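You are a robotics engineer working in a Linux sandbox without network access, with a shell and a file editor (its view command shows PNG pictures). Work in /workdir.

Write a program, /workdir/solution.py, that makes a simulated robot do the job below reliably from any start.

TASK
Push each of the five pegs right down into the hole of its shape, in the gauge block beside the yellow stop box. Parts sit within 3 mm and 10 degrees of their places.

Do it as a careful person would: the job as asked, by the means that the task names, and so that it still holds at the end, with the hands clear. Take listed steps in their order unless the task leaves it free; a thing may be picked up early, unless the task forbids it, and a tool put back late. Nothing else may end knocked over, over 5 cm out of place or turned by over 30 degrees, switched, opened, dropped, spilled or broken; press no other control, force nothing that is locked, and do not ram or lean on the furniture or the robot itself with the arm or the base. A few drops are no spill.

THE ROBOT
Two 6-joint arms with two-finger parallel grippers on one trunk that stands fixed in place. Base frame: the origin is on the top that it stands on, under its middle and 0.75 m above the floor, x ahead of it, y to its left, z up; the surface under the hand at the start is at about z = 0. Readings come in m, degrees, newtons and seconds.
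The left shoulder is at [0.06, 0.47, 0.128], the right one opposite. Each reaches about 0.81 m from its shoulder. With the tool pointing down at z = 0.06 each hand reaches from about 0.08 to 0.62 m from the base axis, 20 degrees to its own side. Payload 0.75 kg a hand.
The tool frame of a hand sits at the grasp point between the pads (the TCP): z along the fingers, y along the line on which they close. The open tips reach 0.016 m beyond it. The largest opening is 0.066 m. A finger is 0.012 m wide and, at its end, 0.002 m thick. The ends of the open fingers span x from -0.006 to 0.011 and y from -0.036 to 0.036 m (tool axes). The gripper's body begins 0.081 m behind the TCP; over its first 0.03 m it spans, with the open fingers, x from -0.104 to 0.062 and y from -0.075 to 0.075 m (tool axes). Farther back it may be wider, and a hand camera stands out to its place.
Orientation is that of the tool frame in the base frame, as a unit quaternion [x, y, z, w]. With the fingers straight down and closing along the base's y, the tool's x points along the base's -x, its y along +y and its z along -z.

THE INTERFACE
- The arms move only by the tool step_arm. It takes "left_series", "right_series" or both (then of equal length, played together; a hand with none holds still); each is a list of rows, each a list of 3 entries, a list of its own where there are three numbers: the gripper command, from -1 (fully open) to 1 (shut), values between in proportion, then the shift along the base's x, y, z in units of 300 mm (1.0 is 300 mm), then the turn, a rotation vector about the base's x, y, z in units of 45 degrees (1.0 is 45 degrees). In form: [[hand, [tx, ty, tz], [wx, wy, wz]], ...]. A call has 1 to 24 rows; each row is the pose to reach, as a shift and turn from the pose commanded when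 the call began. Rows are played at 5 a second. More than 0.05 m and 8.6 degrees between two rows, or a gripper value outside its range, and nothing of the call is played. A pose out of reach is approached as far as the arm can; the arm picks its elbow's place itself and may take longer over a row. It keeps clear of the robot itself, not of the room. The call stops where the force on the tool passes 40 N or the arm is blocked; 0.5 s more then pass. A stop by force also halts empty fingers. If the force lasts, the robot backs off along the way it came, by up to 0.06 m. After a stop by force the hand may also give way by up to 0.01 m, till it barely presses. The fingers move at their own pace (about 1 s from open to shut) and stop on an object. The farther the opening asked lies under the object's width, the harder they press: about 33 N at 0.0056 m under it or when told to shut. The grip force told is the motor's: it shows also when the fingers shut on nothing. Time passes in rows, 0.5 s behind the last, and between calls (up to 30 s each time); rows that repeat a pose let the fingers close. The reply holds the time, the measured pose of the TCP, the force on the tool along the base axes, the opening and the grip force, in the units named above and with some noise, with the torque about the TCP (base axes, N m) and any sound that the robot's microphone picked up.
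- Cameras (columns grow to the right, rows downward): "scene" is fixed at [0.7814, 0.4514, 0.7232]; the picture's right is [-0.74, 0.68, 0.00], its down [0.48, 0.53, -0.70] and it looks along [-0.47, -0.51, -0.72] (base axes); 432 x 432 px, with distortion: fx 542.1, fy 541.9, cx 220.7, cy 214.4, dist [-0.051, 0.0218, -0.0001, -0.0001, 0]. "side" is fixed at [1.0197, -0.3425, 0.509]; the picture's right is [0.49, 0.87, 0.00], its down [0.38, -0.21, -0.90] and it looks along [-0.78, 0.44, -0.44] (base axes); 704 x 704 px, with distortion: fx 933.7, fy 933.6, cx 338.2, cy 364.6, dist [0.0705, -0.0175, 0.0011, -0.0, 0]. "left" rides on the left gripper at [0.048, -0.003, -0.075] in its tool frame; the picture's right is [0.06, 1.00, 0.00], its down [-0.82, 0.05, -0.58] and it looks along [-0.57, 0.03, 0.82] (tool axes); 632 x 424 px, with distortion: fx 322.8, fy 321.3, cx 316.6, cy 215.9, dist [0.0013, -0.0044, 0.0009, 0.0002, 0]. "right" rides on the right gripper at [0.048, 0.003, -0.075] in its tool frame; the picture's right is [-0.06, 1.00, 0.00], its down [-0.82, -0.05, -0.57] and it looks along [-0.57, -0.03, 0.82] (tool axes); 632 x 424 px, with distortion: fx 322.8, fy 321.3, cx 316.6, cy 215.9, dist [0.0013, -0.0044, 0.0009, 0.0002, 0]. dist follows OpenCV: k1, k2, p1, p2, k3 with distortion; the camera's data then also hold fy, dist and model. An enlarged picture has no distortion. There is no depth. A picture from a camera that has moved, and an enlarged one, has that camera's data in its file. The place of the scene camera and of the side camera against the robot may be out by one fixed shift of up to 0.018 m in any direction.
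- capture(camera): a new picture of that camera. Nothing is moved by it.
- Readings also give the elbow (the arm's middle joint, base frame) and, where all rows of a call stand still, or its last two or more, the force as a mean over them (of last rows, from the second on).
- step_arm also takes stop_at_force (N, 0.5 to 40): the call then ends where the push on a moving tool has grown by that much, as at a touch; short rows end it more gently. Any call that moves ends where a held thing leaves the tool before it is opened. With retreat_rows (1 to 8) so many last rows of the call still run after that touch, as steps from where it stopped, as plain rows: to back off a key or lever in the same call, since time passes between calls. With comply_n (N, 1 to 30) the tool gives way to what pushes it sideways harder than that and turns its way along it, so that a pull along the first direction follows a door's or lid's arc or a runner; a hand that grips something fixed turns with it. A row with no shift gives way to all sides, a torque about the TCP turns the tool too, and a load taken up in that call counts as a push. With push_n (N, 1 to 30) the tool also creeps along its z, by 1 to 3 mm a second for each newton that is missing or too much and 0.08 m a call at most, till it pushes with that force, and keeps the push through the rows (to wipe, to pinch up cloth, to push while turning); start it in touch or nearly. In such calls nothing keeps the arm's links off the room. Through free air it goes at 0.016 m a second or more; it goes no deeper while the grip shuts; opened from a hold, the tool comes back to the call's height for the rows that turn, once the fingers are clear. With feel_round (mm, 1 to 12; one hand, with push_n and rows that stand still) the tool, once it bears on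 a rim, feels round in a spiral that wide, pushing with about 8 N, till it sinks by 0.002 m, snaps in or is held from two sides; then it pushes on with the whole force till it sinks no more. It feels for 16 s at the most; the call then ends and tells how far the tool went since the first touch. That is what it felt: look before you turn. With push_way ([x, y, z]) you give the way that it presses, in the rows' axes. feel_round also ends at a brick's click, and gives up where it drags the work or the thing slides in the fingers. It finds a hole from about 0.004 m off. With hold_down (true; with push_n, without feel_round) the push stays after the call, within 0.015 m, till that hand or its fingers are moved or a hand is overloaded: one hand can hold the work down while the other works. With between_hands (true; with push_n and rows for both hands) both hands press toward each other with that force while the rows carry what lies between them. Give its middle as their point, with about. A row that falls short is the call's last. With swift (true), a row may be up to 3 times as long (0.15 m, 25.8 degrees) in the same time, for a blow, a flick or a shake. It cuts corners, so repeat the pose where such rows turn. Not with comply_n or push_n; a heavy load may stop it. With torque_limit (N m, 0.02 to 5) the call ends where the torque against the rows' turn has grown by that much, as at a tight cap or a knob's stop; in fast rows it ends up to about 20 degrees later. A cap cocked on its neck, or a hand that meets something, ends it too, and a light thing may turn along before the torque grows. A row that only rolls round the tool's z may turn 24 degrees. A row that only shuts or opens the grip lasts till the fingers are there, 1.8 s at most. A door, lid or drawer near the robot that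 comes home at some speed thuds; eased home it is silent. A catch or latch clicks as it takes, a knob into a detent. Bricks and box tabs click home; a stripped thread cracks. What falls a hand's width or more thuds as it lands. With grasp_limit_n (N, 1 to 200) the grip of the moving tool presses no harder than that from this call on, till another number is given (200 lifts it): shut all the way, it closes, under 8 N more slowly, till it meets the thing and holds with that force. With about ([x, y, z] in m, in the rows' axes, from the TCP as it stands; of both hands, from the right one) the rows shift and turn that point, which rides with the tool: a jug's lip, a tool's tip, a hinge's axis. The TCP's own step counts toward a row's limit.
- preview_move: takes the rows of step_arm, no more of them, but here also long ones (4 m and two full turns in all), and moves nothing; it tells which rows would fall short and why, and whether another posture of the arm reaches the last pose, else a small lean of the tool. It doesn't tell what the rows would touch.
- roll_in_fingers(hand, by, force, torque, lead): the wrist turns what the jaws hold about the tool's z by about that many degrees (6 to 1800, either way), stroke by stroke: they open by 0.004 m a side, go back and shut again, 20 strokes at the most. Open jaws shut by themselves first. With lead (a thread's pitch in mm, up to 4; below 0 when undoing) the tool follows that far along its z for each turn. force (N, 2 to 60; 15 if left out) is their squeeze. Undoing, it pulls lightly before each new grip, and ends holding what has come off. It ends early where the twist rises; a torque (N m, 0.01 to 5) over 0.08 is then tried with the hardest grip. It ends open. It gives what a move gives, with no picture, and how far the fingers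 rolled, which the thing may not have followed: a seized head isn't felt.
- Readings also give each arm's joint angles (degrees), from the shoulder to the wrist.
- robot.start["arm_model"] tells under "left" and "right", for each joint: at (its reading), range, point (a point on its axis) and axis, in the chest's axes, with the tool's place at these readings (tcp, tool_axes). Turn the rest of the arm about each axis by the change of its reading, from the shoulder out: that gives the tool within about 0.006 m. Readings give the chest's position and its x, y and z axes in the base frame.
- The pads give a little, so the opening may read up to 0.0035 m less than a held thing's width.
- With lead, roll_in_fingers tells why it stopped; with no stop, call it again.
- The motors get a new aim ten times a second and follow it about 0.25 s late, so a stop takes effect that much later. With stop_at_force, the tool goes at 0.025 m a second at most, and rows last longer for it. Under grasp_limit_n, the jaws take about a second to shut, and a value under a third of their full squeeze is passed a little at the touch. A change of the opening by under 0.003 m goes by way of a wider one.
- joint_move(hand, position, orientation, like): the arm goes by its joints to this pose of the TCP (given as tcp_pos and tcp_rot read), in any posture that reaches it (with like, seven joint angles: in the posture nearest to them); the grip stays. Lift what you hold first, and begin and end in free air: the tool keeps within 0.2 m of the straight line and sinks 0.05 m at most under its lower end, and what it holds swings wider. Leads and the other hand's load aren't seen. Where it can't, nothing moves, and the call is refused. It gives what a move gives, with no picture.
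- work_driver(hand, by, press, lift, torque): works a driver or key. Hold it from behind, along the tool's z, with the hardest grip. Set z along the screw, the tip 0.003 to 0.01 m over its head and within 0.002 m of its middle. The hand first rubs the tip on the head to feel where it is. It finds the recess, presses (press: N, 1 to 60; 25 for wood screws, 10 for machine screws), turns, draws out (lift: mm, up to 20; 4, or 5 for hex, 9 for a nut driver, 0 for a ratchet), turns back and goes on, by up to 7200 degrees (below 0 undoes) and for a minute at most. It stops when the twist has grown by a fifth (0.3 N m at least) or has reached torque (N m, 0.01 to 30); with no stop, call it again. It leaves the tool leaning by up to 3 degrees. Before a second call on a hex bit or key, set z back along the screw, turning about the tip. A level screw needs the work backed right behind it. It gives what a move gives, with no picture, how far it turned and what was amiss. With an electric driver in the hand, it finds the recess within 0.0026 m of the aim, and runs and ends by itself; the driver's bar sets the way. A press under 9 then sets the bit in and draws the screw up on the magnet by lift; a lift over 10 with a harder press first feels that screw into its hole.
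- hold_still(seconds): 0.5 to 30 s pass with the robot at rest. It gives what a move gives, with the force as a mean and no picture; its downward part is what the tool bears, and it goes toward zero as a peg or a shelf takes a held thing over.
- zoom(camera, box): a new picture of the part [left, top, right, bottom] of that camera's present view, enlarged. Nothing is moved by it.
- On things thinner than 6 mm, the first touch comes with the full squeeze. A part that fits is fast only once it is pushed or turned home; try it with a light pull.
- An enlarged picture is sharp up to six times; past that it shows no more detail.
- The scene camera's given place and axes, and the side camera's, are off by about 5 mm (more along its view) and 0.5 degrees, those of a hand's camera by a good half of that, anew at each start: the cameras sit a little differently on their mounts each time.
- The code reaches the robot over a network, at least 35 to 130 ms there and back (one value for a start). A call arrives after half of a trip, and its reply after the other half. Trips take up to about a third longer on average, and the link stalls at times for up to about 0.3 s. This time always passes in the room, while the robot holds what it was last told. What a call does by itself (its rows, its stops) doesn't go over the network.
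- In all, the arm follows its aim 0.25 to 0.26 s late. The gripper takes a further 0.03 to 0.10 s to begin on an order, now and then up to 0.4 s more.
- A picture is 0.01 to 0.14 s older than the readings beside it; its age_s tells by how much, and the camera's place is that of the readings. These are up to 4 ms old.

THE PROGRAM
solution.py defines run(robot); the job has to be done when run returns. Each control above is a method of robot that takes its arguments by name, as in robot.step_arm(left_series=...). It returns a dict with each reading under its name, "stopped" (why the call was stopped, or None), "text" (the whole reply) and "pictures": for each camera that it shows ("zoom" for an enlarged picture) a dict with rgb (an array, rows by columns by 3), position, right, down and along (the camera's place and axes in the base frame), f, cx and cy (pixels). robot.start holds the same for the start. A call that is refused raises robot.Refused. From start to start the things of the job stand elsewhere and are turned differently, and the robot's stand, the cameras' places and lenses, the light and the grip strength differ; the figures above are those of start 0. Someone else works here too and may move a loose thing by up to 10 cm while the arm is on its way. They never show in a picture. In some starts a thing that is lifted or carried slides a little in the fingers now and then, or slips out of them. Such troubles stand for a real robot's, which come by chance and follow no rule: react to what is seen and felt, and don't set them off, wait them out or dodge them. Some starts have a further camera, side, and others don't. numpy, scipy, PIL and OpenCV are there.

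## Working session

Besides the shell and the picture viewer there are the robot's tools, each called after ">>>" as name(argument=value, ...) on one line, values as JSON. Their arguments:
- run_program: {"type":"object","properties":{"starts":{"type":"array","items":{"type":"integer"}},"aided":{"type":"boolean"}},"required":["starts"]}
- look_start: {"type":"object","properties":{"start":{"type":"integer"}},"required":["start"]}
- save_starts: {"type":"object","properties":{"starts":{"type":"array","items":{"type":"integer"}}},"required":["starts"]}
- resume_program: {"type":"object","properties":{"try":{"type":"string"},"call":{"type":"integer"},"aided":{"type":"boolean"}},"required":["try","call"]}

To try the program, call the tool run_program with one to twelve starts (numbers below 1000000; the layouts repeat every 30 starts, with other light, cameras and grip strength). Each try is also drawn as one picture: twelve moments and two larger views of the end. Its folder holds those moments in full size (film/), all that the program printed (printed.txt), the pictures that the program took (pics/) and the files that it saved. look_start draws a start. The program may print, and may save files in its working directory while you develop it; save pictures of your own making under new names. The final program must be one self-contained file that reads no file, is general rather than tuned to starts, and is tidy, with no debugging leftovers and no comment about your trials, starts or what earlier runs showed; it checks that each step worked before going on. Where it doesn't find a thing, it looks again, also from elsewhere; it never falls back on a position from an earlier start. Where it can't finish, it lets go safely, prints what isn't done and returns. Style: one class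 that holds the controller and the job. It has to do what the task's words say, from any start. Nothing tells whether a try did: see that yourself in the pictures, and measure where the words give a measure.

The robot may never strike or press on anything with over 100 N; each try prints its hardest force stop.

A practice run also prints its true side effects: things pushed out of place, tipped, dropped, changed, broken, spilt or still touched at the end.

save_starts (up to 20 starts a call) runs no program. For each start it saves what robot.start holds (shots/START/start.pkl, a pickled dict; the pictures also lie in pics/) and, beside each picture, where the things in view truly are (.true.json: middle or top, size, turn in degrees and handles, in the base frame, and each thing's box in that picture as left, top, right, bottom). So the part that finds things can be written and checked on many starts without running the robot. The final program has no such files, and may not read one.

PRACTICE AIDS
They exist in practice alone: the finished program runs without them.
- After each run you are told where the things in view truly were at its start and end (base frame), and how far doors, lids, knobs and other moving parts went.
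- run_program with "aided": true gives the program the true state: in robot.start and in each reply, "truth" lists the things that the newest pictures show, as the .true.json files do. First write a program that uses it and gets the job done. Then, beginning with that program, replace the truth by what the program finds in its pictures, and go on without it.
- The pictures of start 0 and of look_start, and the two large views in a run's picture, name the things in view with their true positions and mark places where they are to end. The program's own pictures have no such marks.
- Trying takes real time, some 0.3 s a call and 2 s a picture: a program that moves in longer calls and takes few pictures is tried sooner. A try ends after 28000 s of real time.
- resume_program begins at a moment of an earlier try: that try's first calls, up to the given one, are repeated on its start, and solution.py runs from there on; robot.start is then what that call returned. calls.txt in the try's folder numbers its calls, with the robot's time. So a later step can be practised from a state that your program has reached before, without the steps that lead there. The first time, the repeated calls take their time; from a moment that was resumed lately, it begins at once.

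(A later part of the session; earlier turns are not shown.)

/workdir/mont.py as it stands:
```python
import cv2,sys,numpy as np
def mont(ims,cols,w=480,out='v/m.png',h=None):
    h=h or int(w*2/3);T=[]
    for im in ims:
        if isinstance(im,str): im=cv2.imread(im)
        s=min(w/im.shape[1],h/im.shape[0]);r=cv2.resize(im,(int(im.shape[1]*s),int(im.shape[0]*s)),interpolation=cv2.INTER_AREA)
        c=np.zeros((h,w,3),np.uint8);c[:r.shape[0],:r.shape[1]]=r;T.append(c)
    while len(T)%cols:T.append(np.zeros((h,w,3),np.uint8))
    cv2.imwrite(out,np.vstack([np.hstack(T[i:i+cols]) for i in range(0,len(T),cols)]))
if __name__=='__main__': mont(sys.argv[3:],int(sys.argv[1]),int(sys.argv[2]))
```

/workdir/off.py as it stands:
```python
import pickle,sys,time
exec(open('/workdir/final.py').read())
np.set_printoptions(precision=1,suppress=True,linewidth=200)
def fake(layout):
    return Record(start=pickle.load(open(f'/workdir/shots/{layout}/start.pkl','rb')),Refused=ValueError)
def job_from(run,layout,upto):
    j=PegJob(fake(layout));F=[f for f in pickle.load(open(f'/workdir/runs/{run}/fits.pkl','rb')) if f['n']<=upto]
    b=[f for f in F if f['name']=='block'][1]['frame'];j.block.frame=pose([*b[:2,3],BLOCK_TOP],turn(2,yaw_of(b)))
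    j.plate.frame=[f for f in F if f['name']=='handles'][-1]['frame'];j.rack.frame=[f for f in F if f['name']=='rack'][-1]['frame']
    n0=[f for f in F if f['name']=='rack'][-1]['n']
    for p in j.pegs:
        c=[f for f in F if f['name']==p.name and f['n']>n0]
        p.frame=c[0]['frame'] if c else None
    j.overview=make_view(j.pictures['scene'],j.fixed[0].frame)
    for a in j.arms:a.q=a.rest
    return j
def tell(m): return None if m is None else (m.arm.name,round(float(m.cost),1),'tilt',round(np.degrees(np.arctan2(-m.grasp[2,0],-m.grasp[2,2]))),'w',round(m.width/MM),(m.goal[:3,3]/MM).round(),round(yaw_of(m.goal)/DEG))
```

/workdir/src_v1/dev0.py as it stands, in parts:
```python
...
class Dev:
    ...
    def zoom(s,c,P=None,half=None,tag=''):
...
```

```bash
cd /workdir && sed -n 449,580p runs/010_start88/dev.txt | cut -c1-200; cat shots/28/pics/000_scene.true.json | head -60; ls runs/010_start88
```

```text
 FOUND 261 triangular (array([ 324., -116.,    9.]), 91)
    loc 262 block e0.91 c0.61 n245 [-1.2 -0.5  1.8  0.4 -0.7 -0.2] 0.6s
    loc 262 squar e0.87 c0.98 n104 [ 0.  -0.   0.7 -0.   0.2 -0. ] 0.5s
 SEAT 262 square scene True 18.0
    loc 263 block e0.89 c0.61 n288 [-1.5 -0.8  2.3  0.4 -1.1 -0.1] 0.6s
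    loc 263 hexag e0.84 c1.00 n107 [ 0.7  0.3 -0.5 -0.1  0.1 -0.1] 0.5s
 SEAT 263 hexagonal scene True 18.6
    loc 264 block e0.94 c0.63 n198 [-1.2 -0.6  1.6  0.7 -1.1  0.2] 0.6s
    loc 264 half- e0.83 c1.00 n106 [ 0.7  0.1 -0.5  0.   0.2  0.1] 0.5s
 SEAT 264 half-round scene True 18.1
    loc 265 block e0.93 c0.64 n150 [-1.8 -0.8  2.5  0.1 -1.1 -0. ] 0.6s
    loc 265 flat e0.79 c0.86 n112 [0.7 0.2 0.  0.2 0.2 0.1] 0.5s
 SEAT 265 flat scene True 18.0
 > fetch 265 430.7 triangular
 PLAN triangular right staged cost 11.3 tilt 70 w 28 [440.  80.  32.] 16.2s
   mv 267 r miss [ 1.7  1.7  0.8  0.7 -0.2  0.1] q [ 65.  29.  85. -21.  65. -85.] w65.9 
    loc 268 trian e0.92 c1.00 n163 [-1.5  2.6  1.4 -0.8 -0.4 -0.6] 0.5s
   mv 269 r miss [ 0.2  0.3  0.9  0.2 -0.1  0. ] q [ 64.  33.  86. -23.  61. -83.] w44.2 
    loc 270 trian e0.93 c0.99 n154 [ 0.2 -0.2 -0.4  0.2  0.2  0.1] 0.4s
   mv 271 r miss [ 0.1  1.  -0.4  0.2 -0.1 -0.1] q [ 64.  34.  86. -23.  60. -83.] w44.2 
   mv 272 r miss [ 0.4  0.2  4.8  0.4 -0.2  0.2] q [ 63.  36.  88. -24.  56. -83.] w44.7 
   mv 273 r miss [ 1.1  0.1  4.5  0.  -0.3  0.3] q [ 63.  36.  88. -24.  56. -83.] w44.6 
   mv 274 r miss [ 1.6  0.5  4.4  0.  -0.5  0.2] q [ 63.  36.  88. -24.  56. -82.] w44.3 
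   mv 275 r miss [ 4.  -0.1  3.9  0.4 -0.3 -0.1] q [ 62.  36.  88. -24.  56. -83.] w43.9 
   mv 276 r miss [ 5.6 -0.1  3.2  0.6 -0.5  0.1] q [ 62.  36.  88. -24.  55. -83.] w43.9 
    loc 277 trian e0.93 c0.87 n163 [ 1.  -0.1  0.3  0.  -0.2 -0.4] 0.4s
   mv 278 r miss [ 4.7 -0.3  2.5  0.  -0.5  0.2] q [ 62.  36.  87. -24.  56. -82.] w44.2 
   mv 279 r miss [ 4.4 -0.5  2.5 -0.2 -0.7  0.2] q [ 62.  36.  87. -25.  56. -82.] w43.3 
   mv 280 r miss [ 4.7 -0.4  2.1 -0.  -0.8  0.2] q [ 62.  36.  87. -25.  56. -82.] w43.8 
   mv 281 r miss [ 3.6 -0.2  1.9 -0.5 -0.4  1.6] q [ 62.  36.  87. -24.  56. -83.] w42.8 
   mv 282 r miss [ 3.4 -0.6  2.  -0.3 -0.5  0.6] q [ 63.  36.  88. -24.  56. -82.] w42.8 
  !! 284 step_arm stopped in row 6 (right hand): the held thing left the tool; the commanded pose is now the measured one ['stopped in row 6 (right hand): the held thing left the tool; the commanded p
 TROUBLE 284 the right arm was stopped: stopped in row 6 (right hand): the held thing left the tool; the commanded pose is now the measured one
 > retreat 284 483.1 left
 > retreat 284 483.1 right
   mv 286 r miss [-4.7  2.8 -5.6 -0.2  0.6  0.3] q [ 66.  30.  81. -19.  69. -85.] w0.0 {'free': False}
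 > survey 286 486.1
   mv 287 r miss [-3.8  5.7 -5.1 -0.2  0.9  0.7] q [ 66.  25.  81. -18.  69. -85.] w66.1 {'free': False}
   mv 290 r miss [-2.4  5.3 -2.4  1.6  0.5 -0.8] q [ -7. -15. 100.   2.  95.  -6.] w66.1 
    loc 291 block e0.93 c0.60 n327 [-0.9 -0.4  1.2  0.5 -0.6  0. ] 0.8s
    loc 292 rack e0.94 c0.71 n189 [-6.7  2.9 -0.   0.   0.  -0.1] 1.0s
    loc 293 trian e0.43 c0.50 n143 [  -9.8   -2.6  -35.9  110.9  -12.3 -110.4] 0.5s
    loc 293 trian e0.90 c0.93 n172 [-42.   17.1 -28.2  60.8 143.2  88.6] 0.9s
 FOUND 293 triangular (array([ 323., -114.,    9.]), 90)
    loc 294 block e0.90 c0.60 n218 [ 0.2 -0.1 -0.6  1.1 -0.6  0.3] 0.5s
    loc 294 squar e0.87 c0.98 n104 [-0.   0.   0.1 -0.4  0.  -0.1] 0.5s
 SEAT 294 square scene True 17.9
    loc 295 block e0.89 c0.60 n288 [-1.  -0.7  1.3  0.8 -1.1  0.1] 0.5s
    loc 295 hexag e0.84 c1.00 n110 [-0.7 -0.1  2.7 -0.2  0.2 -0.1] 0.4s
 SEAT 295 hexagonal scene True 15.9
    loc 296 block e0.86 c0.59 n150 [ 0.8 -3.5  2.1 -0.2  0.1  0.2] 0.5s
    loc 296 hexag e0.81 c1.00 n97 [-0.4 -0.6 -2.8 -0.9  0.1  0.2] 0.4s
 SEAT 296 hexagonal side True 18.7
    loc 297 block e0.92 c0.62 n203 [-1.5 -0.8  2.1  0.1 -1.1 -0.1] 0.6s
    loc 297 half- e0.84 c1.00 n108 [-0.7 -0.3  2.5  0.2  0.3  0.1] 0.5s
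 SEAT 297 half-round scene True 15.6
    loc 298 block e0.85 c0.59 n154 [ 0.6 -2.6  1.5 -0.1  0.2  0.1] 0.5s
    loc 298 half- e0.81 c1.00 n85 [-0.2 -0.9 -2.9 -0.6  0.1  0.3] 0.5s
 SEAT 298 half-round side True 18.5
    loc 299 block e0.94 c0.64 n146 [-1.8 -0.8  2.6  0.1 -1.1 -0.1] 0.4s
    loc 299 flat e0.79 c0.86 n112 [ 0.7  0.2 -0.   0.2  0.2  0.1] 0.4s
 SEAT 299 flat scene True 18.0
 > fetch 299 495.0 triangular
 PLAN triangular right staged cost 11.3 tilt 70 w 28 [470.  50.  32.] 14.6s
   mv 301 r miss [ -7.    3.4 -10.9  -1.2   0.6   0.6] q [ 66.  32.  83. -21.  66. -84.] w66.1 
    loc 302 trian e0.90 c1.00 n116 [-1.1  1.3 -0.2 -0.4 -0.1  0.7] 0.5s
   mv 303 r miss [-2.2 -1.1 -7.5 -0.7  0.4 -0.5] q [ 65.  34.  86. -23.  60. -82.] w44.0 
   mv 304 r miss [-1.1 -1.4 -7.3 -0.8  0.3 -0.2] q [ 65.  34.  86. -23.  60. -83.] w44.0 
   mv 305 r miss [-3.9  0.2 -6.2 -0.1  1.2 -0.7] q [ 65.  34.  86. -22.  60. -83.] w44.0 
   mv 306 r miss [-1.  -0.4 -4.  -0.4  0.4 -0.2] q [ 65.  34.  86. -23.  61. -83.] w44.0 
   mv 307 r miss [-0.  -1.4 -1.4 -0.4 -0.   0.3] q [ 65.  33.  87. -23.  60. -83.] w44.0 
    loc 308 trian e0.86 c0.99 n154 [-0.1 -0.2 -0.1  0.4  0.3 -0. ] 0.6s
   mv 309 r miss [-3.7  0.1 -3.7 -0.   0.6 -0.1] q [ 64.  34.  87. -22.  59. -83.] w44.0 
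   mv 310 r miss [-0.9 -0.9 -1.6  0.   0.2 -0.2] q [ 64.  34.  87. -22.  59. -83.] w44.0 
   mv 311 r miss [-2.5  0.9 -0.8  0.   0.2  0.5] q [ 64.  33.  87. -22.  59. -84.] w44.0 
   mv 312 r miss [ 0.6 -0.8 -1.   0.  -0.1 -0.2] q [ 64.  34.  87. -23.  59. -83.] w44.0 
   mv 313 r miss [-2.  -0.6 -0.6 -0.2  0.1 -0. ] q [ 63.  36.  88. -24.  55. -83.] w44.2 
   mv 314 r miss [ 0.3 -0.6 -0.4 -0.2 -0.1  0.1] q [ 63.  36.  88. -24.  55. -83.] w43.7 
    loc 315 trian e0.92 c0.88 n163 [-0.3  0.  -0.   0.  -0.2 -0. ] 0.6s
   mv 316 r miss [-2.2  1.7  0.3  0.2  0.2  0.1] q [ 63.  36.  88. -24.  55. -82.] w44.3 
   mv 317 r miss [ 0.2  0.7  0.7  0.3 -0.1 -0.2] q [ 63.  36.  88. -24.  55. -82.] w44.2 
 TROUBLE 319 the fingers missed the triangular peg
 > retreat 319 549.5 left
 > retreat 319 549.5 right
   mv 320 r miss [-1.2  1.9  0.5 -0.2  0.1 -0.1] q [ 65.  29.  84. -23.  64. -84.] w44.3 {'free': False}
 > survey 320 551.4
   mv 322 r miss [-3.4  1.2  5.  -0.3 -0.9  0. ] q [ -7. -16. 100.  -0.  95.  -7.] w66.0 
    loc 323 block e0.93 c0.61 n305 [-0.9 -0.4  1.2  0.5 -0.4  0.1] 1.1s
    loc 324 rack e0.94 c0.72 n189 [-0.3  0.1 -0.  -0.   0.  -0.1] 1.3s
    loc 325 trian e0.35 c0.54 n122 [-32.5  19.6  -8.3 -89.2  69.5 109.3] 0.6s
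    loc 325 trian e0.90 c0.94 n172 [  2.9   3.4  -0.1 110.7 -46.   -1.3] 0.9s
 FOUND 325 triangular (array([ 377., -132.,    8.]), 90)
    loc 326 block e0.89 c0.60 n240 [-1.  -0.5  1.4  0.5 -0.7 -0.1] 0.6s
    loc 326 squar e0.87 c0.98 n104 [-0.   0.  -0.1 -0.1  0.1 -0. ] 0.5s
 SEAT 326 square scene True 18.0
    loc 327 block e0.90 c0.60 n228 [-0.  -0.3 -0.4  1.2 -1.   0.4] 0.7s
    loc 327 hexag e0.83 c1.00 n110 [-0.9  0.5  2.6  0.1  0.2  0. ] 0.5s
 SEAT 327 hexagonal scene True 16.1
    loc 328 block e0.85 c0.59 n153 [ 0.6 -2.7  1.6 -0.1  0.2  0.1] 0.6s
    loc 328 hexag e0.81 c1.00 n98 [-0.4 -0.6 -2.6 -0.9  0.   0.2] 0.5s
 SEAT 328 hexagonal side True 18.7
    loc 329 block e0.93 c0.62 n202 [-1.5 -0.8  2.1  0.2 -1.1 -0.1] 0.6s
    loc 329 half- e0.84 c1.00 n108 [-0.7 -0.3  2.9  0.2  0.3  0.1] 0.5s
 SEAT 329 half-round scene True 15.6
    loc 330 block e0.86 c0.60 n156 [ 0.8 -3.4  2.1 -0.2  0.1  0.2] 0.5s
    loc 330 half- e0.81 c1.00 n85 [-0.2 -0.9 -3.  -0.6  0.1  0.3] 0.4s
 SEAT 330 half-round side True 18.6
    loc 331 block e0.94 c0.64 n145 [-1.8 -0.8  2.6  0.1 -1.1 -0.1] 0.5s
    loc 331 flat e0.79 c0.86 n112 [ 0.7  0.2 -0.   0.2  0.2  0.1] 0.5s
 SEAT 331 flat scene True 18.0
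 > fetch 331 558.2 triangular
 PLAN triangular right staged cost 11.3 tilt 70 w 28 [440.  80.  32.] 15.6s
   mv 333 r miss [-1.2  1.5  2.4  0.2 -0.   0.3] q [ 65.  31.  82. -21.  67. -85.] w66.0 
    loc 334 trian e0.90 c1.00 n165 [-0.   0.2  1.  -0.2  0.4 -0.4] 0.6s
   mv 335 r miss [ 1.  -2.  -1.4 -0.1  0.3  0. ] q [ 64.  34.  84. -22.  62. -83.] w43.9 
   mv 336 r miss [-0.6 -1.1 -1.9 -0.4  0.1 -0.2] q [ 64.  35.  84. -22.  62. -83.] w43.9 
    loc 337 trian e0.86 c0.99 n151 [-0.1 -0.1 -0.6  0.2 -0.1  0.2] 0.5s
   mv 338 r miss [ 0.3  0.5  0.4  0.  -0.2  0. ] q [ 64.  35.  85. -22.  61. -83.] w43.9 
   mv 339 r miss [ 0.8 -0.2  1.2 -0.3 -0.  -0.3] q [ 63.  37.  86. -23.  57. -82.] w43.9 
    loc 340 trian e0.92 c0.88 n164 [ 0.1  0.4  0.1  0.3 -0.2  0.3] 0.5s
   mv 341 r miss [-1.2 -0.9 -0.7 -0.2 -0.1 -0. ] q [ 63.  37.  87. -24.  56. -82.] w43.8 
   mv 342 r miss [-1.9 -0.  -1.  -0.1 -0.1  0.1] q [ 63.  37.  87. -24.  56. -82.] w43.9 
   mv 343 r miss [ 1.5 -0.7 -0.6  0.3  0.4 -0.4] q [ 62.  37.  86. -23.  56. -82.] w43.9 
   mv 344 r miss [ 1.  -0.2 -0.4  0.1  0.2 -0. ] q [ 63.  37.  87. -23.  56. -82.] w43.9 
 TROUBLE 346 the fingers missed the triangular peg
 > retreat 346 608.0 left
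 > retreat 346 608.0 right
   mv 347 r miss [-1.7 -0.2 -3.  -0.3  0.2  0. ] q [ 65.  30.  83. -22.  64. -85.] w44.1 {'free': False}
 > survey 347 609.8
   mv 349 r miss [-1.7  0.8  3.1 -0.3 -0.4  0.4] q [ -7. -15. 100.  -0.  95.  -7.] w65.9 
    loc 350 block e0.93 c0.61 n314 [-1.  -0.4  1.4  0.  -0.6 -0.2] 0.8s
    loc 351 rack e0.94 c0.72 n189 [ 0. -0.  0.  0.  0. -0.] 0.9s
{"time_s": 0.0, "things": [{"name": "gauge block", "centre": [0.565, 0.131, 0.044], "size": [0.23, 0.056, 0.024], "yaw": -91.0, "tilt": 0, "foot_top_z": [0.032, 0.056], "box": [220, 122, 298, 179]}, {"name": "triangular peg", "centre": [0.342, -0.128, 0.006], "size": [0.025, 0.029, 0.055], "yaw": 67.0, "tilt": 90, "foot_top_z": [-0.012, 0.025], "box": [282, 258, 306, 278]}, {"name": "square peg", "centre": [0.293, 0.107, 0.028], "size": [0.02, 0.02, 0.055], "yaw": 117.0, "tilt": 0, "foot_top_z": [0.0, 0.055], "box": [204, 224, 213, 239]}, {"name": "hexagonal peg", "centre": [0.252, -0.195, 0.028], "size": [0.023, 0.027, 0.055], "yaw": -180.0, "tilt": 0, "foot_top_z": [0.0, 0.055], "box": [295, 304, 310, 318]}, {"name": "half-round peg", "centre": [0.221, -0.06, 0.028], "size": [0.02, 0.028, 0.055], "yaw": 28.0, "tilt": 0, "foot_top_z": [0.0, 0.055], "box": [242, 284, 255, 297]}, {"name": "flat peg", "centre": [0.289, -0.054, 0.032], "size": [0.028, 0.012, 0.055], "yaw": -93.0, "tilt": 0, "foot_top_z": [0.004, 0.059], "box": [255, 259, 267, 274]}, {"name": "peg rack", "centre": [0.288, -0.054, 0.007], "size": [0.26, 0.05, 0.014], "yaw": -93.0, "tilt": 0, "foot_top_z": [0.0, 0.014], "box": [215, 233, 308, 308]}, {"name": "yellow box stop release knob", "centre": [0.443, 0.339, 0.124], "handles": [[0.443, 0.339, 0.124]], "moves": "turns", "axis": [0.0, 0.0, -1.0], "pivot": [0.443, 0.339, 0.1], "now": -0.0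, "shut_open": [0.0, 40.0]}, {"name": "yellow box stop button", "centre": [0.443, 0.339, 0.112], "handles": [[0.443, 0.339, 0.128]], "moves": "slides", "axis": [0.0, 0.0, -1.0], "now": -0.0, "shut_open": [0.0, 0.005]}, {"name": "green practice cube", "centre": [0.243, 0.297, 0.018], "size": [0.03, 0.03, 0.03], "yaw": -88.0, "tilt": 0, "foot_top_z": [0.003, 0.033], "box": [132, 200, 149, 219]}, {"name": "hex key", "centre": [0.245, 0.19, 0.003], "size": [0.095, 0.036, 0.005], "yaw": -86.0, "tilt": 0, "foot_top_z": [0.0, 0.005], "handles": [[0.229, 0.198, 0.003]], "box": [156, 227, 192, 244]}, {"name": "yellow stop box", "centre": [0.443, 0.346, 0.073], "size": [0.089, 0.072, 0.081], "yaw": -89.0, "tilt": 0, "foot_top_z": [0.032, 0.113], "box": [152, 123, 189, 159]}, {"name": "black practice cube", "centre": [0.281, 0.335, 0.018], "size": [0.03, 0.03, 0.03], "yaw": -89.0, "tilt": 0, "foot_top_z": [0.003, 0.033], "box": [131, 183, 147, 200]}, {"name": "blue practice cube", "centre": [0.243, 0.335, 0.018], "size": [0.03, 0.03, 0.03], "yaw": -90.0, "tilt": 0, "foot_top_z": [0.003, 0.033], "box": [122, 194, 138, 211]}, {"name": "cube tray", "centre": [0.262, 0.335, 0.008], "size": [0.122, 0.084, 0.016], "yaw": -90.0, "tilt": 0, "foot_top_z": [0.0, 0.016], "box": [108, 175, 162, 223]}, {"name": "yellow practice cube", "centre": [0.281, 0.373, 0.018], "size": [0.03, 0.03, 0.03], "yaw": -91.0, "tilt": 0, "foot_top_z": [0.003, 0.033], "box": [120, 176, 136, 194]}]}calls.txt
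dev.txt
film
film.png
fits.pkl
moves.pkl
pics
printed.txt
solution.py
```

```bash
cd /workdir && python3 -c "
import json
for l in range(30):
    T=json.load(open(f'shots/{l}/pics/000_scene.true.json'))['things']
    print(l,[(t['name'][:4],t['tilt'],t['foot_top_z'][0]) for t in T if t['name'].endswith('peg')])
"; sed -n 280,322p runs/010_start88/calls.txt | cut -c1-200; cat t13.py; cat dev.py | head -60
```

```text
0 [('tria', 0, 0.0), ('squa', 0, 0.0), ('hexa', 0, 0.0), ('half', 0, 0.004), ('flat', 0, 0.004)]
1 [('tria', 0, 0.0), ('squa', 0, 0.0), ('hexa', 0, 0.0), ('half', 0, 0.0), ('flat', 0, 0.004)]
2 [('tria', 0, 0.0), ('squa', 0, 0.0), ('hexa', 0, 0.0), ('half', 0, 0.0), ('flat', 0, 0.004)]
3 [('tria', 0, 0.0), ('squa', 0, 0.0), ('hexa', 0, 0.0), ('half', 0, 0.0), ('flat', 0, 0.004)]
4 [('tria', 0, 0.0), ('squa', 0, 0.0), ('hexa', 0, 0.0), ('half', 0, 0.004), ('flat', 0, 0.004)]
5 [('tria', 0, 0.004), ('squa', 0, 0.0), ('hexa', 0, 0.0), ('half', 0, 0.0), ('flat', 0, 0.004)]
6 [('tria', 0, 0.0), ('squa', 0, 0.0), ('hexa', 0, 0.004), ('half', 0, 0.0), ('flat', 0, 0.004)]
7 [('tria', 0, 0.0), ('squa', 0, 0.004), ('hexa', 0, 0.0), ('half', 0, 0.0), ('flat', 0, 0.004)]
8 [('tria', 0, 0.0), ('squa', 0, 0.0), ('hexa', 0, 0.0), ('half', 0, 0.0), ('flat', 0, 0.004)]
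9 [('tria', 0, 0.0), ('squa', 0, 0.0), ('hexa', 0, 0.004), ('half', 0, 0.0), ('flat', 0, 0.004)]
10 [('tria', 0, 0.0), ('squa', 0, 0.0), ('hexa', 0, 0.0), ('half', 0, 0.0), ('flat', 0, 0.004)]
11 [('tria', 0, 0.004), ('squa', 0, 0.0), ('hexa', 0, 0.0), ('half', 0, 0.0), ('flat', 0, 0.004)]
12 [('tria', 0, 0.0), ('squa', 0, 0.0), ('hexa', 0, 0.0), ('half', 0, 0.0), ('flat', 0, 0.004)]
13 [('tria', 0, 0.0), ('squa', 0, 0.0), ('hexa', 0, 0.0), ('half', 0, 0.0), ('flat', 0, 0.004)]
14 [('tria', 0, 0.0), ('squa', 0, 0.0), ('hexa', 0, 0.0), ('half', 0, 0.004), ('flat', 0, 0.004)]
15 [('tria', 0, 0.0), ('squa', 0, 0.0), ('hexa', 0, 0.0), ('half', 0, 0.0), ('flat', 0, 0.004)]
16 [('tria', 0, 0.0), ('squa', 0, 0.0), ('hexa', 0, 0.0), ('half', 0, 0.0), ('flat', 0, 0.004)]
17 [('tria', 0, 0.004), ('squa', 0, 0.0), ('hexa', 0, 0.0), ('half', 0, 0.0), ('flat', 0, 0.004)]
18 [('tria', 0, 0.0), ('squa', 0, 0.0), ('hexa', 0, 0.0), ('half', 0, 0.004), ('flat', 0, 0.004)]
19 [('tria', 0, 0.004), ('squa', 0, 0.0), ('hexa', 0, 0.0), ('half', 0, 0.0), ('flat', 0, 0.004)]
20 [('tria', 0, 0.0), ('squa', 0, 0.004), ('hexa', 0, 0.0), ('half', 0, 0.0), ('flat', 0, 0.004)]
21 [('tria', 0, 0.0), ('squa', 0, 0.0), ('hexa', 0, 0.0), ('half', 0, 0.0), ('flat', 0, 0.004)]
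22 [('tria', 0, 0.0), ('squa', 0, 0.004), ('hexa', 0, 0.0), ('half', 0, 0.0), ('flat', 0, 0.004)]
23 [('tria', 0, 0.0), ('squa', 0, 0.0), ('hexa', 0, 0.0), ('half', 0, 0.0), ('flat', 0, 0.004)]
24 [('tria', 0, 0.0), ('squa', 0, 0.0), ('hexa', 0, 0.0), ('half', 0, 0.004), ('flat', 0, 0.004)]
25 [('tria', 0, 0.0), ('squa', 0, 0.0), ('hexa', 0, 0.0), ('half', 0, 0.0), ('flat', 0, 0.004)]
26 [('tria', 0, 0.0), ('squa', 0, 0.0), ('hexa', 0, 0.0), ('half', 0, 0.0), ('flat', 0, 0.004)]
27 [('tria', 0, 0.0), ('squa', 0, 0.0), ('hexa', 0, 0.0), ('half', 0, 0.0), ('flat', 0, 0.004)]
28 [('tria', 90, -0.012), ('squa', 0, 0.0), ('hexa', 0, 0.0), ('half', 0, 0.0), ('flat', 0, 0.004)]
29 [('tria', 0, 0.004), ('squa', 0, 0.0), ('hexa', 0, 0.0), ('half', 0, 0.0), ('flat', 0, 0.004)]
280 477.2 s step_arm
281 478.4 s step_arm
282 479.7 s step_arm
283 481.4 s step_arm
284 483.1 s step_arm
285 484.3 s step_arm
286 486.1 s step_arm
287 487.6 s step_arm
288 488.4 s joint_move
289 493.4 s step_arm
290 495.0 s step_arm
291 495.1 s zoom
292 495.9 s zoom
293 496.9 s zoom
294 498.6 s zoom
295 499.6 s zoom
296 500.6 s zoom
297 501.6 s zoom
298 502.9 s zoom
299 504.0 s zoom
300 524.7 s step_arm
301 526.7 s step_arm
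302 526.8 s zoom
303 528.7 s step_arm
304 529.9 s step_arm
305 531.1 s step_arm
306 532.3 s step_arm
307 533.5 s step_arm
308 533.6 s zoom
309 535.5 s step_arm
310 536.7 s step_arm
311 537.9 s step_arm
312 539.1 s step_arm
313 540.5 s step_arm
314 541.8 s step_arm
315 541.9 s zoom
316 543.7 s step_arm
317 544.9 s step_arm
318 546.5 s step_arm
319 549.5 s step_arm
320 551.4 s step_arm
321 556.6 s step_arm
322 558.2 s step_arm
from off import *
from rect import truth
import dev
def setup(l):
    j=PegJob(fake(l));T=truth(l)
    j.block.frame=dev.blockbody(T).frame
    v=make_view(j.pictures['scene'],j.fixed[0].frame);j.overview=v
    h=Record(shape=HANDLE_MARKS,colour=HANDLE_COLOUR,frame=None)
    s=T['yellow stop box'];R=turn(2,(s['yaw']+90)*DEG);j.plate.frame=pose(np.r_[s['centre'][:2],0]-R@[0.07,0.226,0],R)
    r=T.get('peg rack');j.rack.frame=r and pose([*r['centre'][:2],0],turn(2,r['yaw']*DEG))
    for p in j.pegs:
        p.frame=dev.pegbody(T,p.name).frame if p.name+' peg' in T else None
    for a in j.arms:a.q=a.rest
    return j
if __name__=='__main__':
  for l in map(int,sys.argv[1:]):
    j=setup(l);out=[]
    if l==28:j.pegs[0].frame=shifted([f for f in pickle.load(open('runs/009_start58/fits.pkl','rb')) if f['name']=='triangular'][1]['frame'],UP*1.2*MM)
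    for p in j.pegs:
        if p.frame is None:p.failures=99
    while p:=j.next_peg():
        try:m,d=j.plan(p)
        except RuntimeError: out.append(p.name[:3]+':NONE');p.failures=99;continue
        t=tell(m);q=j.posture(m.arm,m.goal@m.grasp)
        if m.cost>4 or not d:out.append('%s:%s%s c%.0f t%d w%d'%(p.name[:3],t[0][0],'D' if d else 'S',t[1],t[3],t[5])+(' bend%.0f'%(q[2]/DEG) if d else ' @%d,%d'%tuple(t[6][:2])))
        p.frame=m.goal
        if d:p.frame=shifted(m.goal,-UP*6*MM);p.depth=18*MM
        else:
            p.moves+=1
            if p.moves>3:p.failures=99
    print(l,' | '.join(out),flush=True)
import pickle,glob,json,time,sys

for _f in ('geo','shapes','vision','parts'): exec(compile(open(f'/workdir/src/{_f}.py').read(),_f,'exec'))
from mont import mont
from rect import truth
np.set_printoptions(precision=2,suppress=True,linewidth=200)
def dv(m,d,z=None,t=None): return np.r_[m*MM,m*MM,(m if z is None else z)*MM,(d if t is None else t)*DEG,(d if t is None else t)*DEG,d*DEG]
def draw(view,items,k=2):
    im=cv2.resize((view.image[...,::-1]*255).astype(np.uint8),None,fx=k,fy=k,interpolation=cv2.INTER_CUBIC)
    for b,bl in items:
        s=visible_edges(view,b.shape,b.frame,bl)
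        if not len(s.points):continue
        o,t=edge_offsets(view,s,1.2)
        for p,tt in zip(s.pixels,t): cv2.circle(im,tuple((((p+.5)*k-.5)*16).astype(int).tolist()),16,(0,255,0) if tt>.4 else (255,0,255),-1,cv2.LINE_AA,4)
    return im
def blockbody(T):
    b=T['gauge block'];return Record(shape=BLOCK,colour=None,frame=pose(b['centre'][:2]+[BLOCK_TOP],turn(2,b['yaw']*DEG)))
def pegbody(T,n):
    b=T[n+' peg'];k=KINDS[n];off={'triangular':60,'hexagonal':30}.get(n,0)
    c=np.array(b['centre']);R=turn(2,(b['yaw']+off)*DEG)
    d={'triangular':-4.2,'half-round':-4}.get(n,0)*MM
    if n=='triangular': c=c-turn(2,b['yaw']*DEG)[:,0]*d
    else: c=c+R[:,0]*d
    return Record(name=n,shape=k.shape,colour=k.colour,frame=pose([c[0],c[1],b['foot_top_z'][0]],R))
def fmt(g): return np.r_[g[:3]/MM,g[3:]/DEG]
```

```bash
cd /workdir && python3 show.py 010_start88 3 500 -315 -340 340 && grep -h "left the tool\|slipped" runs/*/dev.txt | cut -c1-160 | head -20; grep -c "left the tool" runs/*/dev.txt
```

```text
  !! 157 step_arm stopped in row 10 (left hand): the held thing left the tool; the commanded pose is now the measured one ['heard: thud', 'stopped in row 10 (le
 TROUBLE 157 the left arm was stopped: stopped in row 10 (left hand): the held thing left the tool; the commanded pose is now the measured one
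  !! 284 step_arm stopped in row 6 (right hand): the held thing left the tool; the commanded pose is now the measured one ['stopped in row 6 (right hand): the h
 TROUBLE 284 the right arm was stopped: stopped in row 6 (right hand): the held thing left the tool; the commanded pose is now the measured one
  !! 368 step_arm stopped in row 5 (right hand): the held thing left the tool; the commanded pose is now the measured one ['stopped in row 5 (right hand): the h
 TROUBLE 368 the right arm was stopped: stopped in row 5 (right hand): the held thing left the tool; the commanded pose is now the measured one
  !! 498 step_arm stopped in row 3 (left hand): the held thing left the tool; the commanded pose is now the measured one ['stopped in row 3 (left hand): the hel
 TROUBLE 498 the left arm was stopped: stopped in row 3 (left hand): the held thing left the tool; the commanded pose is now the measured one
runs/007_start9/dev.txt:0
runs/008_start3/dev.txt:0
runs/009_start30/dev.txt:0
runs/009_start36/dev.txt:0
runs/009_start37/dev.txt:0
runs/009_start46/dev.txt:0
runs/009_start50/dev.txt:0
runs/009_start58/dev.txt:0
runs/010_start40/dev.txt:0
runs/010_start41/dev.txt:0
runs/010_start59/dev.txt:0
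runs/010_start67/dev.txt:0
runs/010_start80/dev.txt:2
runs/010_start88/dev.txt:6
```

View /workdir/v/m.png

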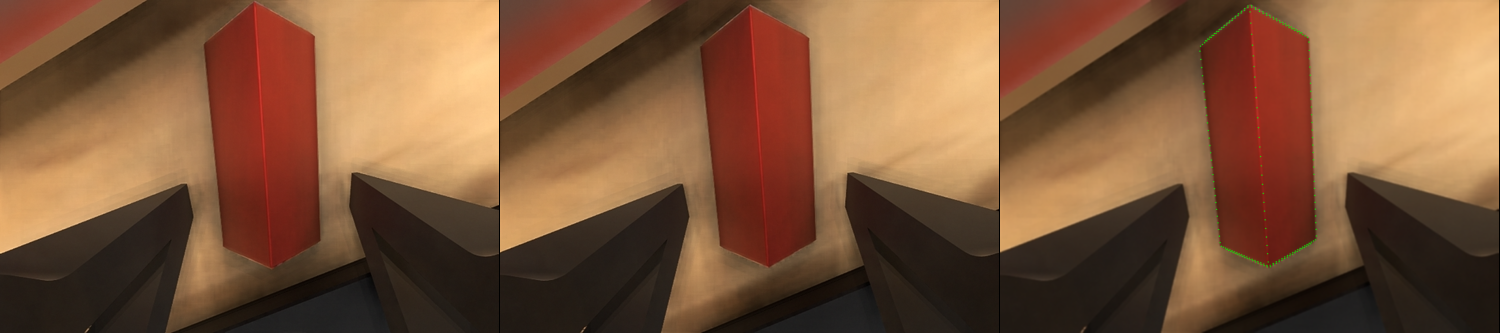

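```bash
cd /workdir && cat > exp1.py <<'EOF'
import numpy as np
def run(robot):
    def show(t,r): print(t, r['clock'], r['right_tcp_pos'], 'w',r['right_width'],'g',r['right_grasp_force'],'F',r['right_force'], r['stopped']); return r
    def step(t,g,rows,**k): return show(t,robot.step_arm(right_series=[[g,[0,0,z/300],[0,0,0]] for z in rows],**k))
    show('start',robot.start)
    o=1-2*44/66
    for limit,down in ((4,4),(8,0),(2,0),(15,0),(200,6)):
        print('--- limit',limit)
        step('down',o,[-down/2,-down,-down])
        step('shut',1,[0]*4,grasp_limit_n=limit)
        show('hold',robot.hold_still(seconds=2))
        r=step('lift',1,[4,8,12,16,20,20])
        if r['stopped']:
            step('open',o,[0,0,0]); r=show('x',robot.hold_still(seconds=1))
            dz=(robot.start['right_tcp_pos'][2]-r['right_tcp_pos'][2])*1000
            step('back',o,[dz/2,dz,dz]); continue
        for _ in range(3): show('hold',robot.hold_still(seconds=3))
        robot.zoom(camera='right',box=[120,80,520,350])
        step('lower',1,[-7,-14,-20,-20])
        step('open',o,[0,0,0])
EOF
cp exp1.py solution.py
```

```text
(no output)
```

>>> resume_program(try="010_start88", call=317)

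```text
start 88: the program ran to its end; ended at 649 s after 47 calls; force stops 0; side effects: none; picture: runs/011_start88/film.png
truly, at the start (base frame, m): gauge block middle [0.565, 0.131, 0.044], turned -91.0 degrees; triangular peg middle [0.342, -0.128, 0.006], turned 67.0 degrees; square peg middle [0.293, 0.107, 0.028], turned 117.0 degrees; hexagonal peg middle [0.252, -0.195, 0.028], turned -180.0 degrees; half-round peg middle [0.221, -0.06, 0.028], turned 28.0 degrees; flat peg middle [0.289, -0.054, 0.032], turned -93.0 degrees; peg rack middle [0.288, -0.054, 0.007], turned -93.0 degrees; yellow box stop release knob middle [0.443, 0.339, 0.124], turned to -0.0 degrees (shut 0.0, open 40.0); yellow box stop button middle [0.443, 0.339, 0.112], slid to -0.0 (shut 0.0, open 0.005); green practice cube middle [0.243, 0.297, 0.018], turned -88.0 degrees; hex key middle [0.245, 0.19, 0.003], turned -86.0 degrees; yellow stop box middle [0.443, 0.346, 0.073], turned -89.0 degrees; black practice cube middle [0.281, 0.335, 0.018], turned -89.0 degrees; blue practice cube middle [0.243, 0.335, 0.018], turned -90.0 degrees; cube tray middle [0.262, 0.335, 0.008], turned -90.0 degrees; yellow practice cube middle [0.281, 0.373, 0.018], turned -91.0 degrees
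truly, at the end (base frame, m): gauge block middle [0.565, 0.131, 0.044], turned -91.0 degrees; triangular peg middle [0.337, -0.132, 0.006], turned 67.0 degrees; square peg middle [0.566, 0.175, 0.066], turned 124.0 degrees; hexagonal peg middle [0.565, 0.131, 0.066], turned -131.0 degrees; half-round peg middle [0.565, 0.087, 0.066], turned -19.0 degrees; flat peg middle [0.564, 0.043, 0.066], turned -147.0 degrees; peg rack middle [0.288, -0.053, 0.007], turned -93.0 degrees; thumb screw middle [0.275, 0.484, 0.015], turned -90.0 degrees; thumb screw middle [0.275, 0.52, 0.015], turned -90.0 degrees; thumb screw middle [0.275, 0.448, 0.015], turned -90.0 degrees; yellow box stop release knob middle [0.443, 0.339, 0.124], turned to -0.0 degrees (shut 0.0, open 40.0); yellow practice cube middle [0.281, 0.373, 0.018], turned -91.0 degrees; red practice cube middle [0.243, 0.373, 0.018], turned -92.0 degrees; yellow box stop button middle [0.443, 0.339, 0.112], slid to -0.0 (shut 0.0, open 0.005); black practice cube middle [0.281, 0.335, 0.018], turned -89.0 degrees; blue practice cube middle [0.243, 0.335, 0.018], turned -90.0 degrees
truly, parts that move: yellow box stop release knob turns from 0 (shut) to 40 (open) degrees: -0 at the start, -0 to -0 on the way, -0 at the end; yellow box stop button slides from 0 (shut) to 5 (open) mm: -0 at the start, -0 to -0 on the way, -0 at the end; laptop enter key slides from 0 (shut) to 1 (open) mm: -0 at the start, -0 to -0 on the way, -0 at the end
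None
hold 573.1 [0.3178, -0.1138, 0.0361] w 0.0045 g 6.1 F [0.7, 2.9, -1.8] None
hold 576.7 [0.3176, -0.1132, 0.0413] w 0.0001 g 16.2 F [-1.2, -1.0, -0.8] None
lower 577.6 [0.3177, -0.1129, 0.0413] w 0.0001 g 16.3 F [1.4, 4.5, 0.0] stopped in row 1 (right hand): the held thing left the tool; the commanded pose is now the measured one
open 579.4 [0.318, -0.1132, 0.0415] w 0.0439 g 0.0 F [-0.3, -1.2, -0.2] None
--- limit 2
down 580.6 [0.318, -0.1132, 0.0415] w 0.0439 g 0.0 F [0.5, -0.8, -0.6] None
shut 584.4 [0.3178, -0.1133, 0.0414] w 0.0002 g 24.9 F [1.0, -1.1, 0.4] None
hold 586.9 [0.3177, -0.1132, 0.0415] w 0.0002 g 24.6 F [-0.5, -1.3, -0.7] None
lift 588.7 [0.3158, -0.1167, 0.0478] w 0.0002 g 25.5 F [-0.3, 0.5, -6.7] None
hold 592.3 [0.3164, -0.1159, 0.0495] w 0.0002 g 25.0 F [0.9, 0.7, -4.6] None
hold 595.9 [0.3166, -0.1154, 0.0506] w 0.0002 g 25.2 F [1.0, 2.4, -4.3] None
hold 599.5 [0.3169, -0.115, 0.0516] w 0.0002 g 24.7 F [1.1, 2.9, -3.8] None
lower 601.0 [0.3183, -0.1113, 0.0472] w 0.0002 g 24.7 F [0.3, 2.6, 2.9] None
open 603.2 [0.3183, -0.1112, 0.047] w 0.0436 g 0.0 F [2.1, 3.5, 0.1] None
--- limit 15
down 604.4 [0.3182, -0.1113, 0.0469] w 0.0436 g 0.0 F [1.5, 3.4, 0.3] None
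shut 607.8 [0.318, -0.1115, 0.0468] w 0.0001 g 19.6 F [1.0, 1.2, 0.9] None
hold 610.3 [0.3181, -0.1116, 0.0468] w 0.0001 g 19.8 F [0.0, 1.6, 0.3] None
lift 612.1 [0.3162, -0.1156, 0.0515] w 0.0001 g 20.0 F [1.2, 2.0, -4.8] None
hold 615.7 [0.3166, -0.1151, 0.0526] w 0.0001 g 20.5 F [1.2, 2.0, -3.5] None
hold 619.3 [0.3168, -0.1147, 0.0535] w 0.0001 g 20.1 F [2.0, 3.6, -3.6] None
hold 622.8 [0.3171, -0.1143, 0.0545] w 0.0001 g 19.7 F [1.9, 2.2, -3.1] None
lower 624.3 [0.3188, -0.1104, 0.0478] w 0.0001 g 20.2 F [1.4, 1.5, 4.7] None
open 626.5 [0.3188, -0.1104, 0.0476] w 0.0442 g 0.1 F [2.4, 4.0, 0.5] None
--- limit 200
down 627.7 [0.3192, -0.1118, 0.0434] w 0.0442 g 0.0 F [1.6, 1.0, 3.7] None
shut 629.7 [0.3188, -0.1123, 0.0417] w 0.0 g 19.6 F [-1.2, -4.4, 0.8] None
hold 632.3 [0.3187, -0.1124, 0.0413] w 0.0 g 19.5 F [-1.3, -3.1, 1.6] None
lift 634.1 [0.3164, -0.1165, 0.0444] w 0.0 g 19.7 F [-0.1, -1.1, -4.2] None
hold 637.6 [0.3169, -0.1155, 0.0459] w 0.0 g 19.8 F [0.7, 0.4, -4.4] None
hold 641.2 [0.3169, -0.1149, 0.0469] w 0.0 g 19.8 F [0.8, 1.6, -3.1] None
hold 644.8 [0.3168, -0.1146, 0.0477] w 0.0 g 19.7 F [1.7, 2.2, -3.3] None
lower 646.3 [0.3177, -0.112, 0.0416] w 0.0 g 19.5 F [0.8, 1.4, 4.1] None
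open 648.5 [0.3177, -0.1119, 0.0413] w 0.0443 g 0.2 F [1.9, 4.3, 0.5] None
```

```bash
cd /workdir && head -22 runs/011_start88/printed.txt; python3 -c "
import pickle,numpy as np
np.set_printoptions(precision=2,suppress=True,linewidth=200)
M=pickle.load(open('runs/010_start88/moves.pkl','rb'));print(len(M))"
```

```text
start 543.5 [0.3179, -0.1083, 0.0223] w 0.0443 g 0.3 F [0.8, 3.5, 0.3] None
--- limit 4
down 544.6 [0.3189, -0.1083, 0.0215] w 0.0441 g 0.1 F [2.5, 5.2, 0.4] None
shut 547.6 [0.3192, -0.1088, 0.0214] w 0.022 g 5.6 F [1.5, 3.6, 0.1] None
hold 550.2 [0.3192, -0.1088, 0.0215] w 0.022 g 5.7 F [2.1, 2.4, 0.9] None
lift 552.1 [0.3183, -0.1113, 0.0306] w 0.0114 g 2.7 F [2.4, 6.9, 6.0] stopped in row 6 (right hand): the held thing left the tool; the commanded pose is now the measured one
open 553.7 [0.3178, -0.1112, 0.0303] w 0.0443 g 0.1 F [0.0, 1.2, 0.1] None
x 555.3 [0.3179, -0.1113, 0.0302] w 0.0443 g 0.1 F [0.4, 1.3, 0.2] None
back 556.5 [0.3186, -0.1099, 0.0283] w 0.0443 g 0.0 F [0.6, 1.4, 4.5] None
--- limit 8
down 557.7 [0.3185, -0.1102, 0.028] w 0.0443 g 0.1 F [0.3, 0.1, 3.7] None
shut 561.1 [0.3186, -0.11, 0.0274] w 0.0147 g 6.6 F [-1.4, -1.3, 4.1] None
hold 563.6 [0.3187, -0.11, 0.0274] w 0.0146 g 7.3 F [-0.1, 2.1, 6.0] None
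lift 565.9 [0.3165, -0.1148, 0.0313] w 0.0105 g 7.3 F [0.9, 0.2, -4.5] None
hold 569.5 [0.3178, -0.1139, 0.0356] w 0.0051 g 7.7 F [-0.9, 0.1, -2.3] None
hold 573.1 [0.3178, -0.1138, 0.0361] w 0.0045 g 6.1 F [0.7, 2.9, -1.8] None
hold 576.7 [0.3176, -0.1132, 0.0413] w 0.0001 g 16.2 F [-1.2, -1.0, -0.8] None
lower 577.6 [0.3177, -0.1129, 0.0413] w 0.0001 g 16.3 F [1.4, 4.5, 0.0] stopped in row 1 (right hand): the held thing left the tool; the commanded pose is now the measured one
open 579.4 [0.318, -0.1132, 0.0415] w 0.0439 g 0.0 F [-0.3, -1.2, -0.2] None
--- limit 2
down 580.6 [0.318, -0.1132, 0.0415] w 0.0439 g 0.0 F [0.5, -0.8, -0.6] None
shut 584.4 [0.3178, -0.1133, 0.0414] w 0.0002 g 24.9 F [1.0, -1.1, 0.4] None
238
```

```bash
cd /workdir && cat > exp1.py <<'EOF'
import numpy as np
def run(robot):
    def show(t,r): print(t, r['right_tcp_pos'], 'w',r['right_width'],'g',r['right_grasp_force'],'F',r['right_force'], (r['stopped'] or '')[:30]); return r
    def step(t,g,rows,**k): return show(t,robot.step_arm(right_series=[[g,[0,0,z/300],[0,0,0]] for z in rows],**k))
    show('start',robot.start)
    o=1-2*44/66
    for _ in range(4): step('down',o,[-2.5,-5,-5])
    step('shut',1,[0]*4,grasp_limit_n=6)
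    robot.zoom(camera='right',box=[120,80,520,350])
    for _ in range(4):
        r=step('lift',1,[5,10,10])
    robot.zoom(camera='right',box=[120,80,520,350])
    show('hold',robot.hold_still(seconds=3))
EOF
cp exp1.py solution.py
```

```text
(no output)
```

>>> resume_program(try="010_start88", call=317)

```text
start 88: the program ran to its end; ended at 565 s after 12 calls; force stops 0; side effects: peg red is still touched; picture: runs/012_start88/film.png
truly, at the start (base frame, m): gauge block middle [0.565, 0.131, 0.044], turned -91.0 degrees; triangular peg middle [0.342, -0.128, 0.006], turned 67.0 degrees; square peg middle [0.293, 0.107, 0.028], turned 117.0 degrees; hexagonal peg middle [0.252, -0.195, 0.028], turned -180.0 degrees; half-round peg middle [0.221, -0.06, 0.028], turned 28.0 degrees; flat peg middle [0.289, -0.054, 0.032], turned -93.0 degrees; peg rack middle [0.288, -0.054, 0.007], turned -93.0 degrees; yellow box stop release knob middle [0.443, 0.339, 0.124], turned to -0.0 degrees (shut 0.0, open 40.0); yellow box stop button middle [0.443, 0.339, 0.112], slid to -0.0 (shut 0.0, open 0.005); green practice cube middle [0.243, 0.297, 0.018], turned -88.0 degrees; hex key middle [0.245, 0.19, 0.003], turned -86.0 degrees; yellow stop box middle [0.443, 0.346, 0.073], turned -89.0 degrees; black practice cube middle [0.281, 0.335, 0.018], turned -89.0 degrees; blue practice cube middle [0.243, 0.335, 0.018], turned -90.0 degrees; cube tray middle [0.262, 0.335, 0.008], turned -90.0 degrees; yellow practice cube middle [0.281, 0.373, 0.018], turned -91.0 degrees
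truly, at the end (base frame, m): gauge block middle [0.565, 0.131, 0.044], turned -91.0 degrees; triangular peg middle [0.338, -0.131, 0.006], turned 67.0 degrees; square peg middle [0.566, 0.175, 0.066], turned 124.0 degrees; hexagonal peg middle [0.565, 0.131, 0.066], turned -131.0 degrees; half-round peg middle [0.565, 0.087, 0.066], turned -19.0 degrees; flat peg middle [0.564, 0.043, 0.066], turned -147.0 degrees; peg rack middle [0.288, -0.052, 0.007], turned -93.0 degrees; thumb screw middle [0.275, 0.484, 0.015], turned -90.0 degrees; thumb screw middle [0.275, 0.52, 0.015], turned -90.0 degrees; thumb screw middle [0.275, 0.448, 0.015], turned -90.0 degrees; yellow box stop release knob middle [0.443, 0.339, 0.124], turned to -0.0 degrees (shut 0.0, open 40.0); yellow practice cube middle [0.281, 0.373, 0.018], turned -91.0 degrees; red practice cube middle [0.243, 0.373, 0.018], turned -92.0 degrees; yellow box stop button middle [0.443, 0.339, 0.112], slid to -0.0 (shut 0.0, open 0.005); black practice cube middle [0.281, 0.335, 0.018], turned -89.0 degrees; blue practice cube middle [0.243, 0.335, 0.018], turned -90.0 degrees
truly, parts that move: yellow box stop release knob turns from 0 (shut) to 40 (open) degrees: -0 at the start, -0 to -0 on the way, -0 at the end; yellow box stop button slides from 0 (shut) to 5 (open) mm: -0 at the start, -0 to -0 on the way, -0 at the end
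start [0.3179, -0.1083, 0.0223] w 0.0443 g 0.3 F [0.8, 3.5, 0.3] 
down [0.3191, -0.1081, 0.0214] w 0.0441 g 0.1 F [2.1, 4.5, 0.9] 
down [0.32, -0.1074, 0.0204] w 0.0441 g 0.0 F [2.0, 5.7, 3.3] 
down [0.3212, -0.1073, 0.0195] w 0.0441 g 0.1 F [0.9, 3.0, 5.0] 
down [0.3224, -0.1069, 0.0185] w 0.0442 g 0.6 F [0.8, 1.0, 10.2] 
shut [0.3213, -0.1111, 0.0167] w 0.029 g 5.9 F [-6.2, -5.4, 17.4] 
lift [0.3209, -0.1118, 0.0169] w 0.0274 g 4.1 F [-0.4, -2.6, 1.4] 
lift [0.32, -0.1125, 0.0197] w 0.0241 g 3.9 F [-1.0, -1.4, -3.7] 
lift [0.3187, -0.1125, 0.0251] w 0.0178 g 7.5 F [1.8, 2.2, 2.0] stopped in row 3 (right hand):
lift [0.3181, -0.1154, 0.0277] w 0.0147 g 6.2 F [0.9, 1.1, -2.0] 
hold [0.3185, -0.1149, 0.0283] w 0.0143 g 3.9 F [1.2, 1.6, -2.2]
```

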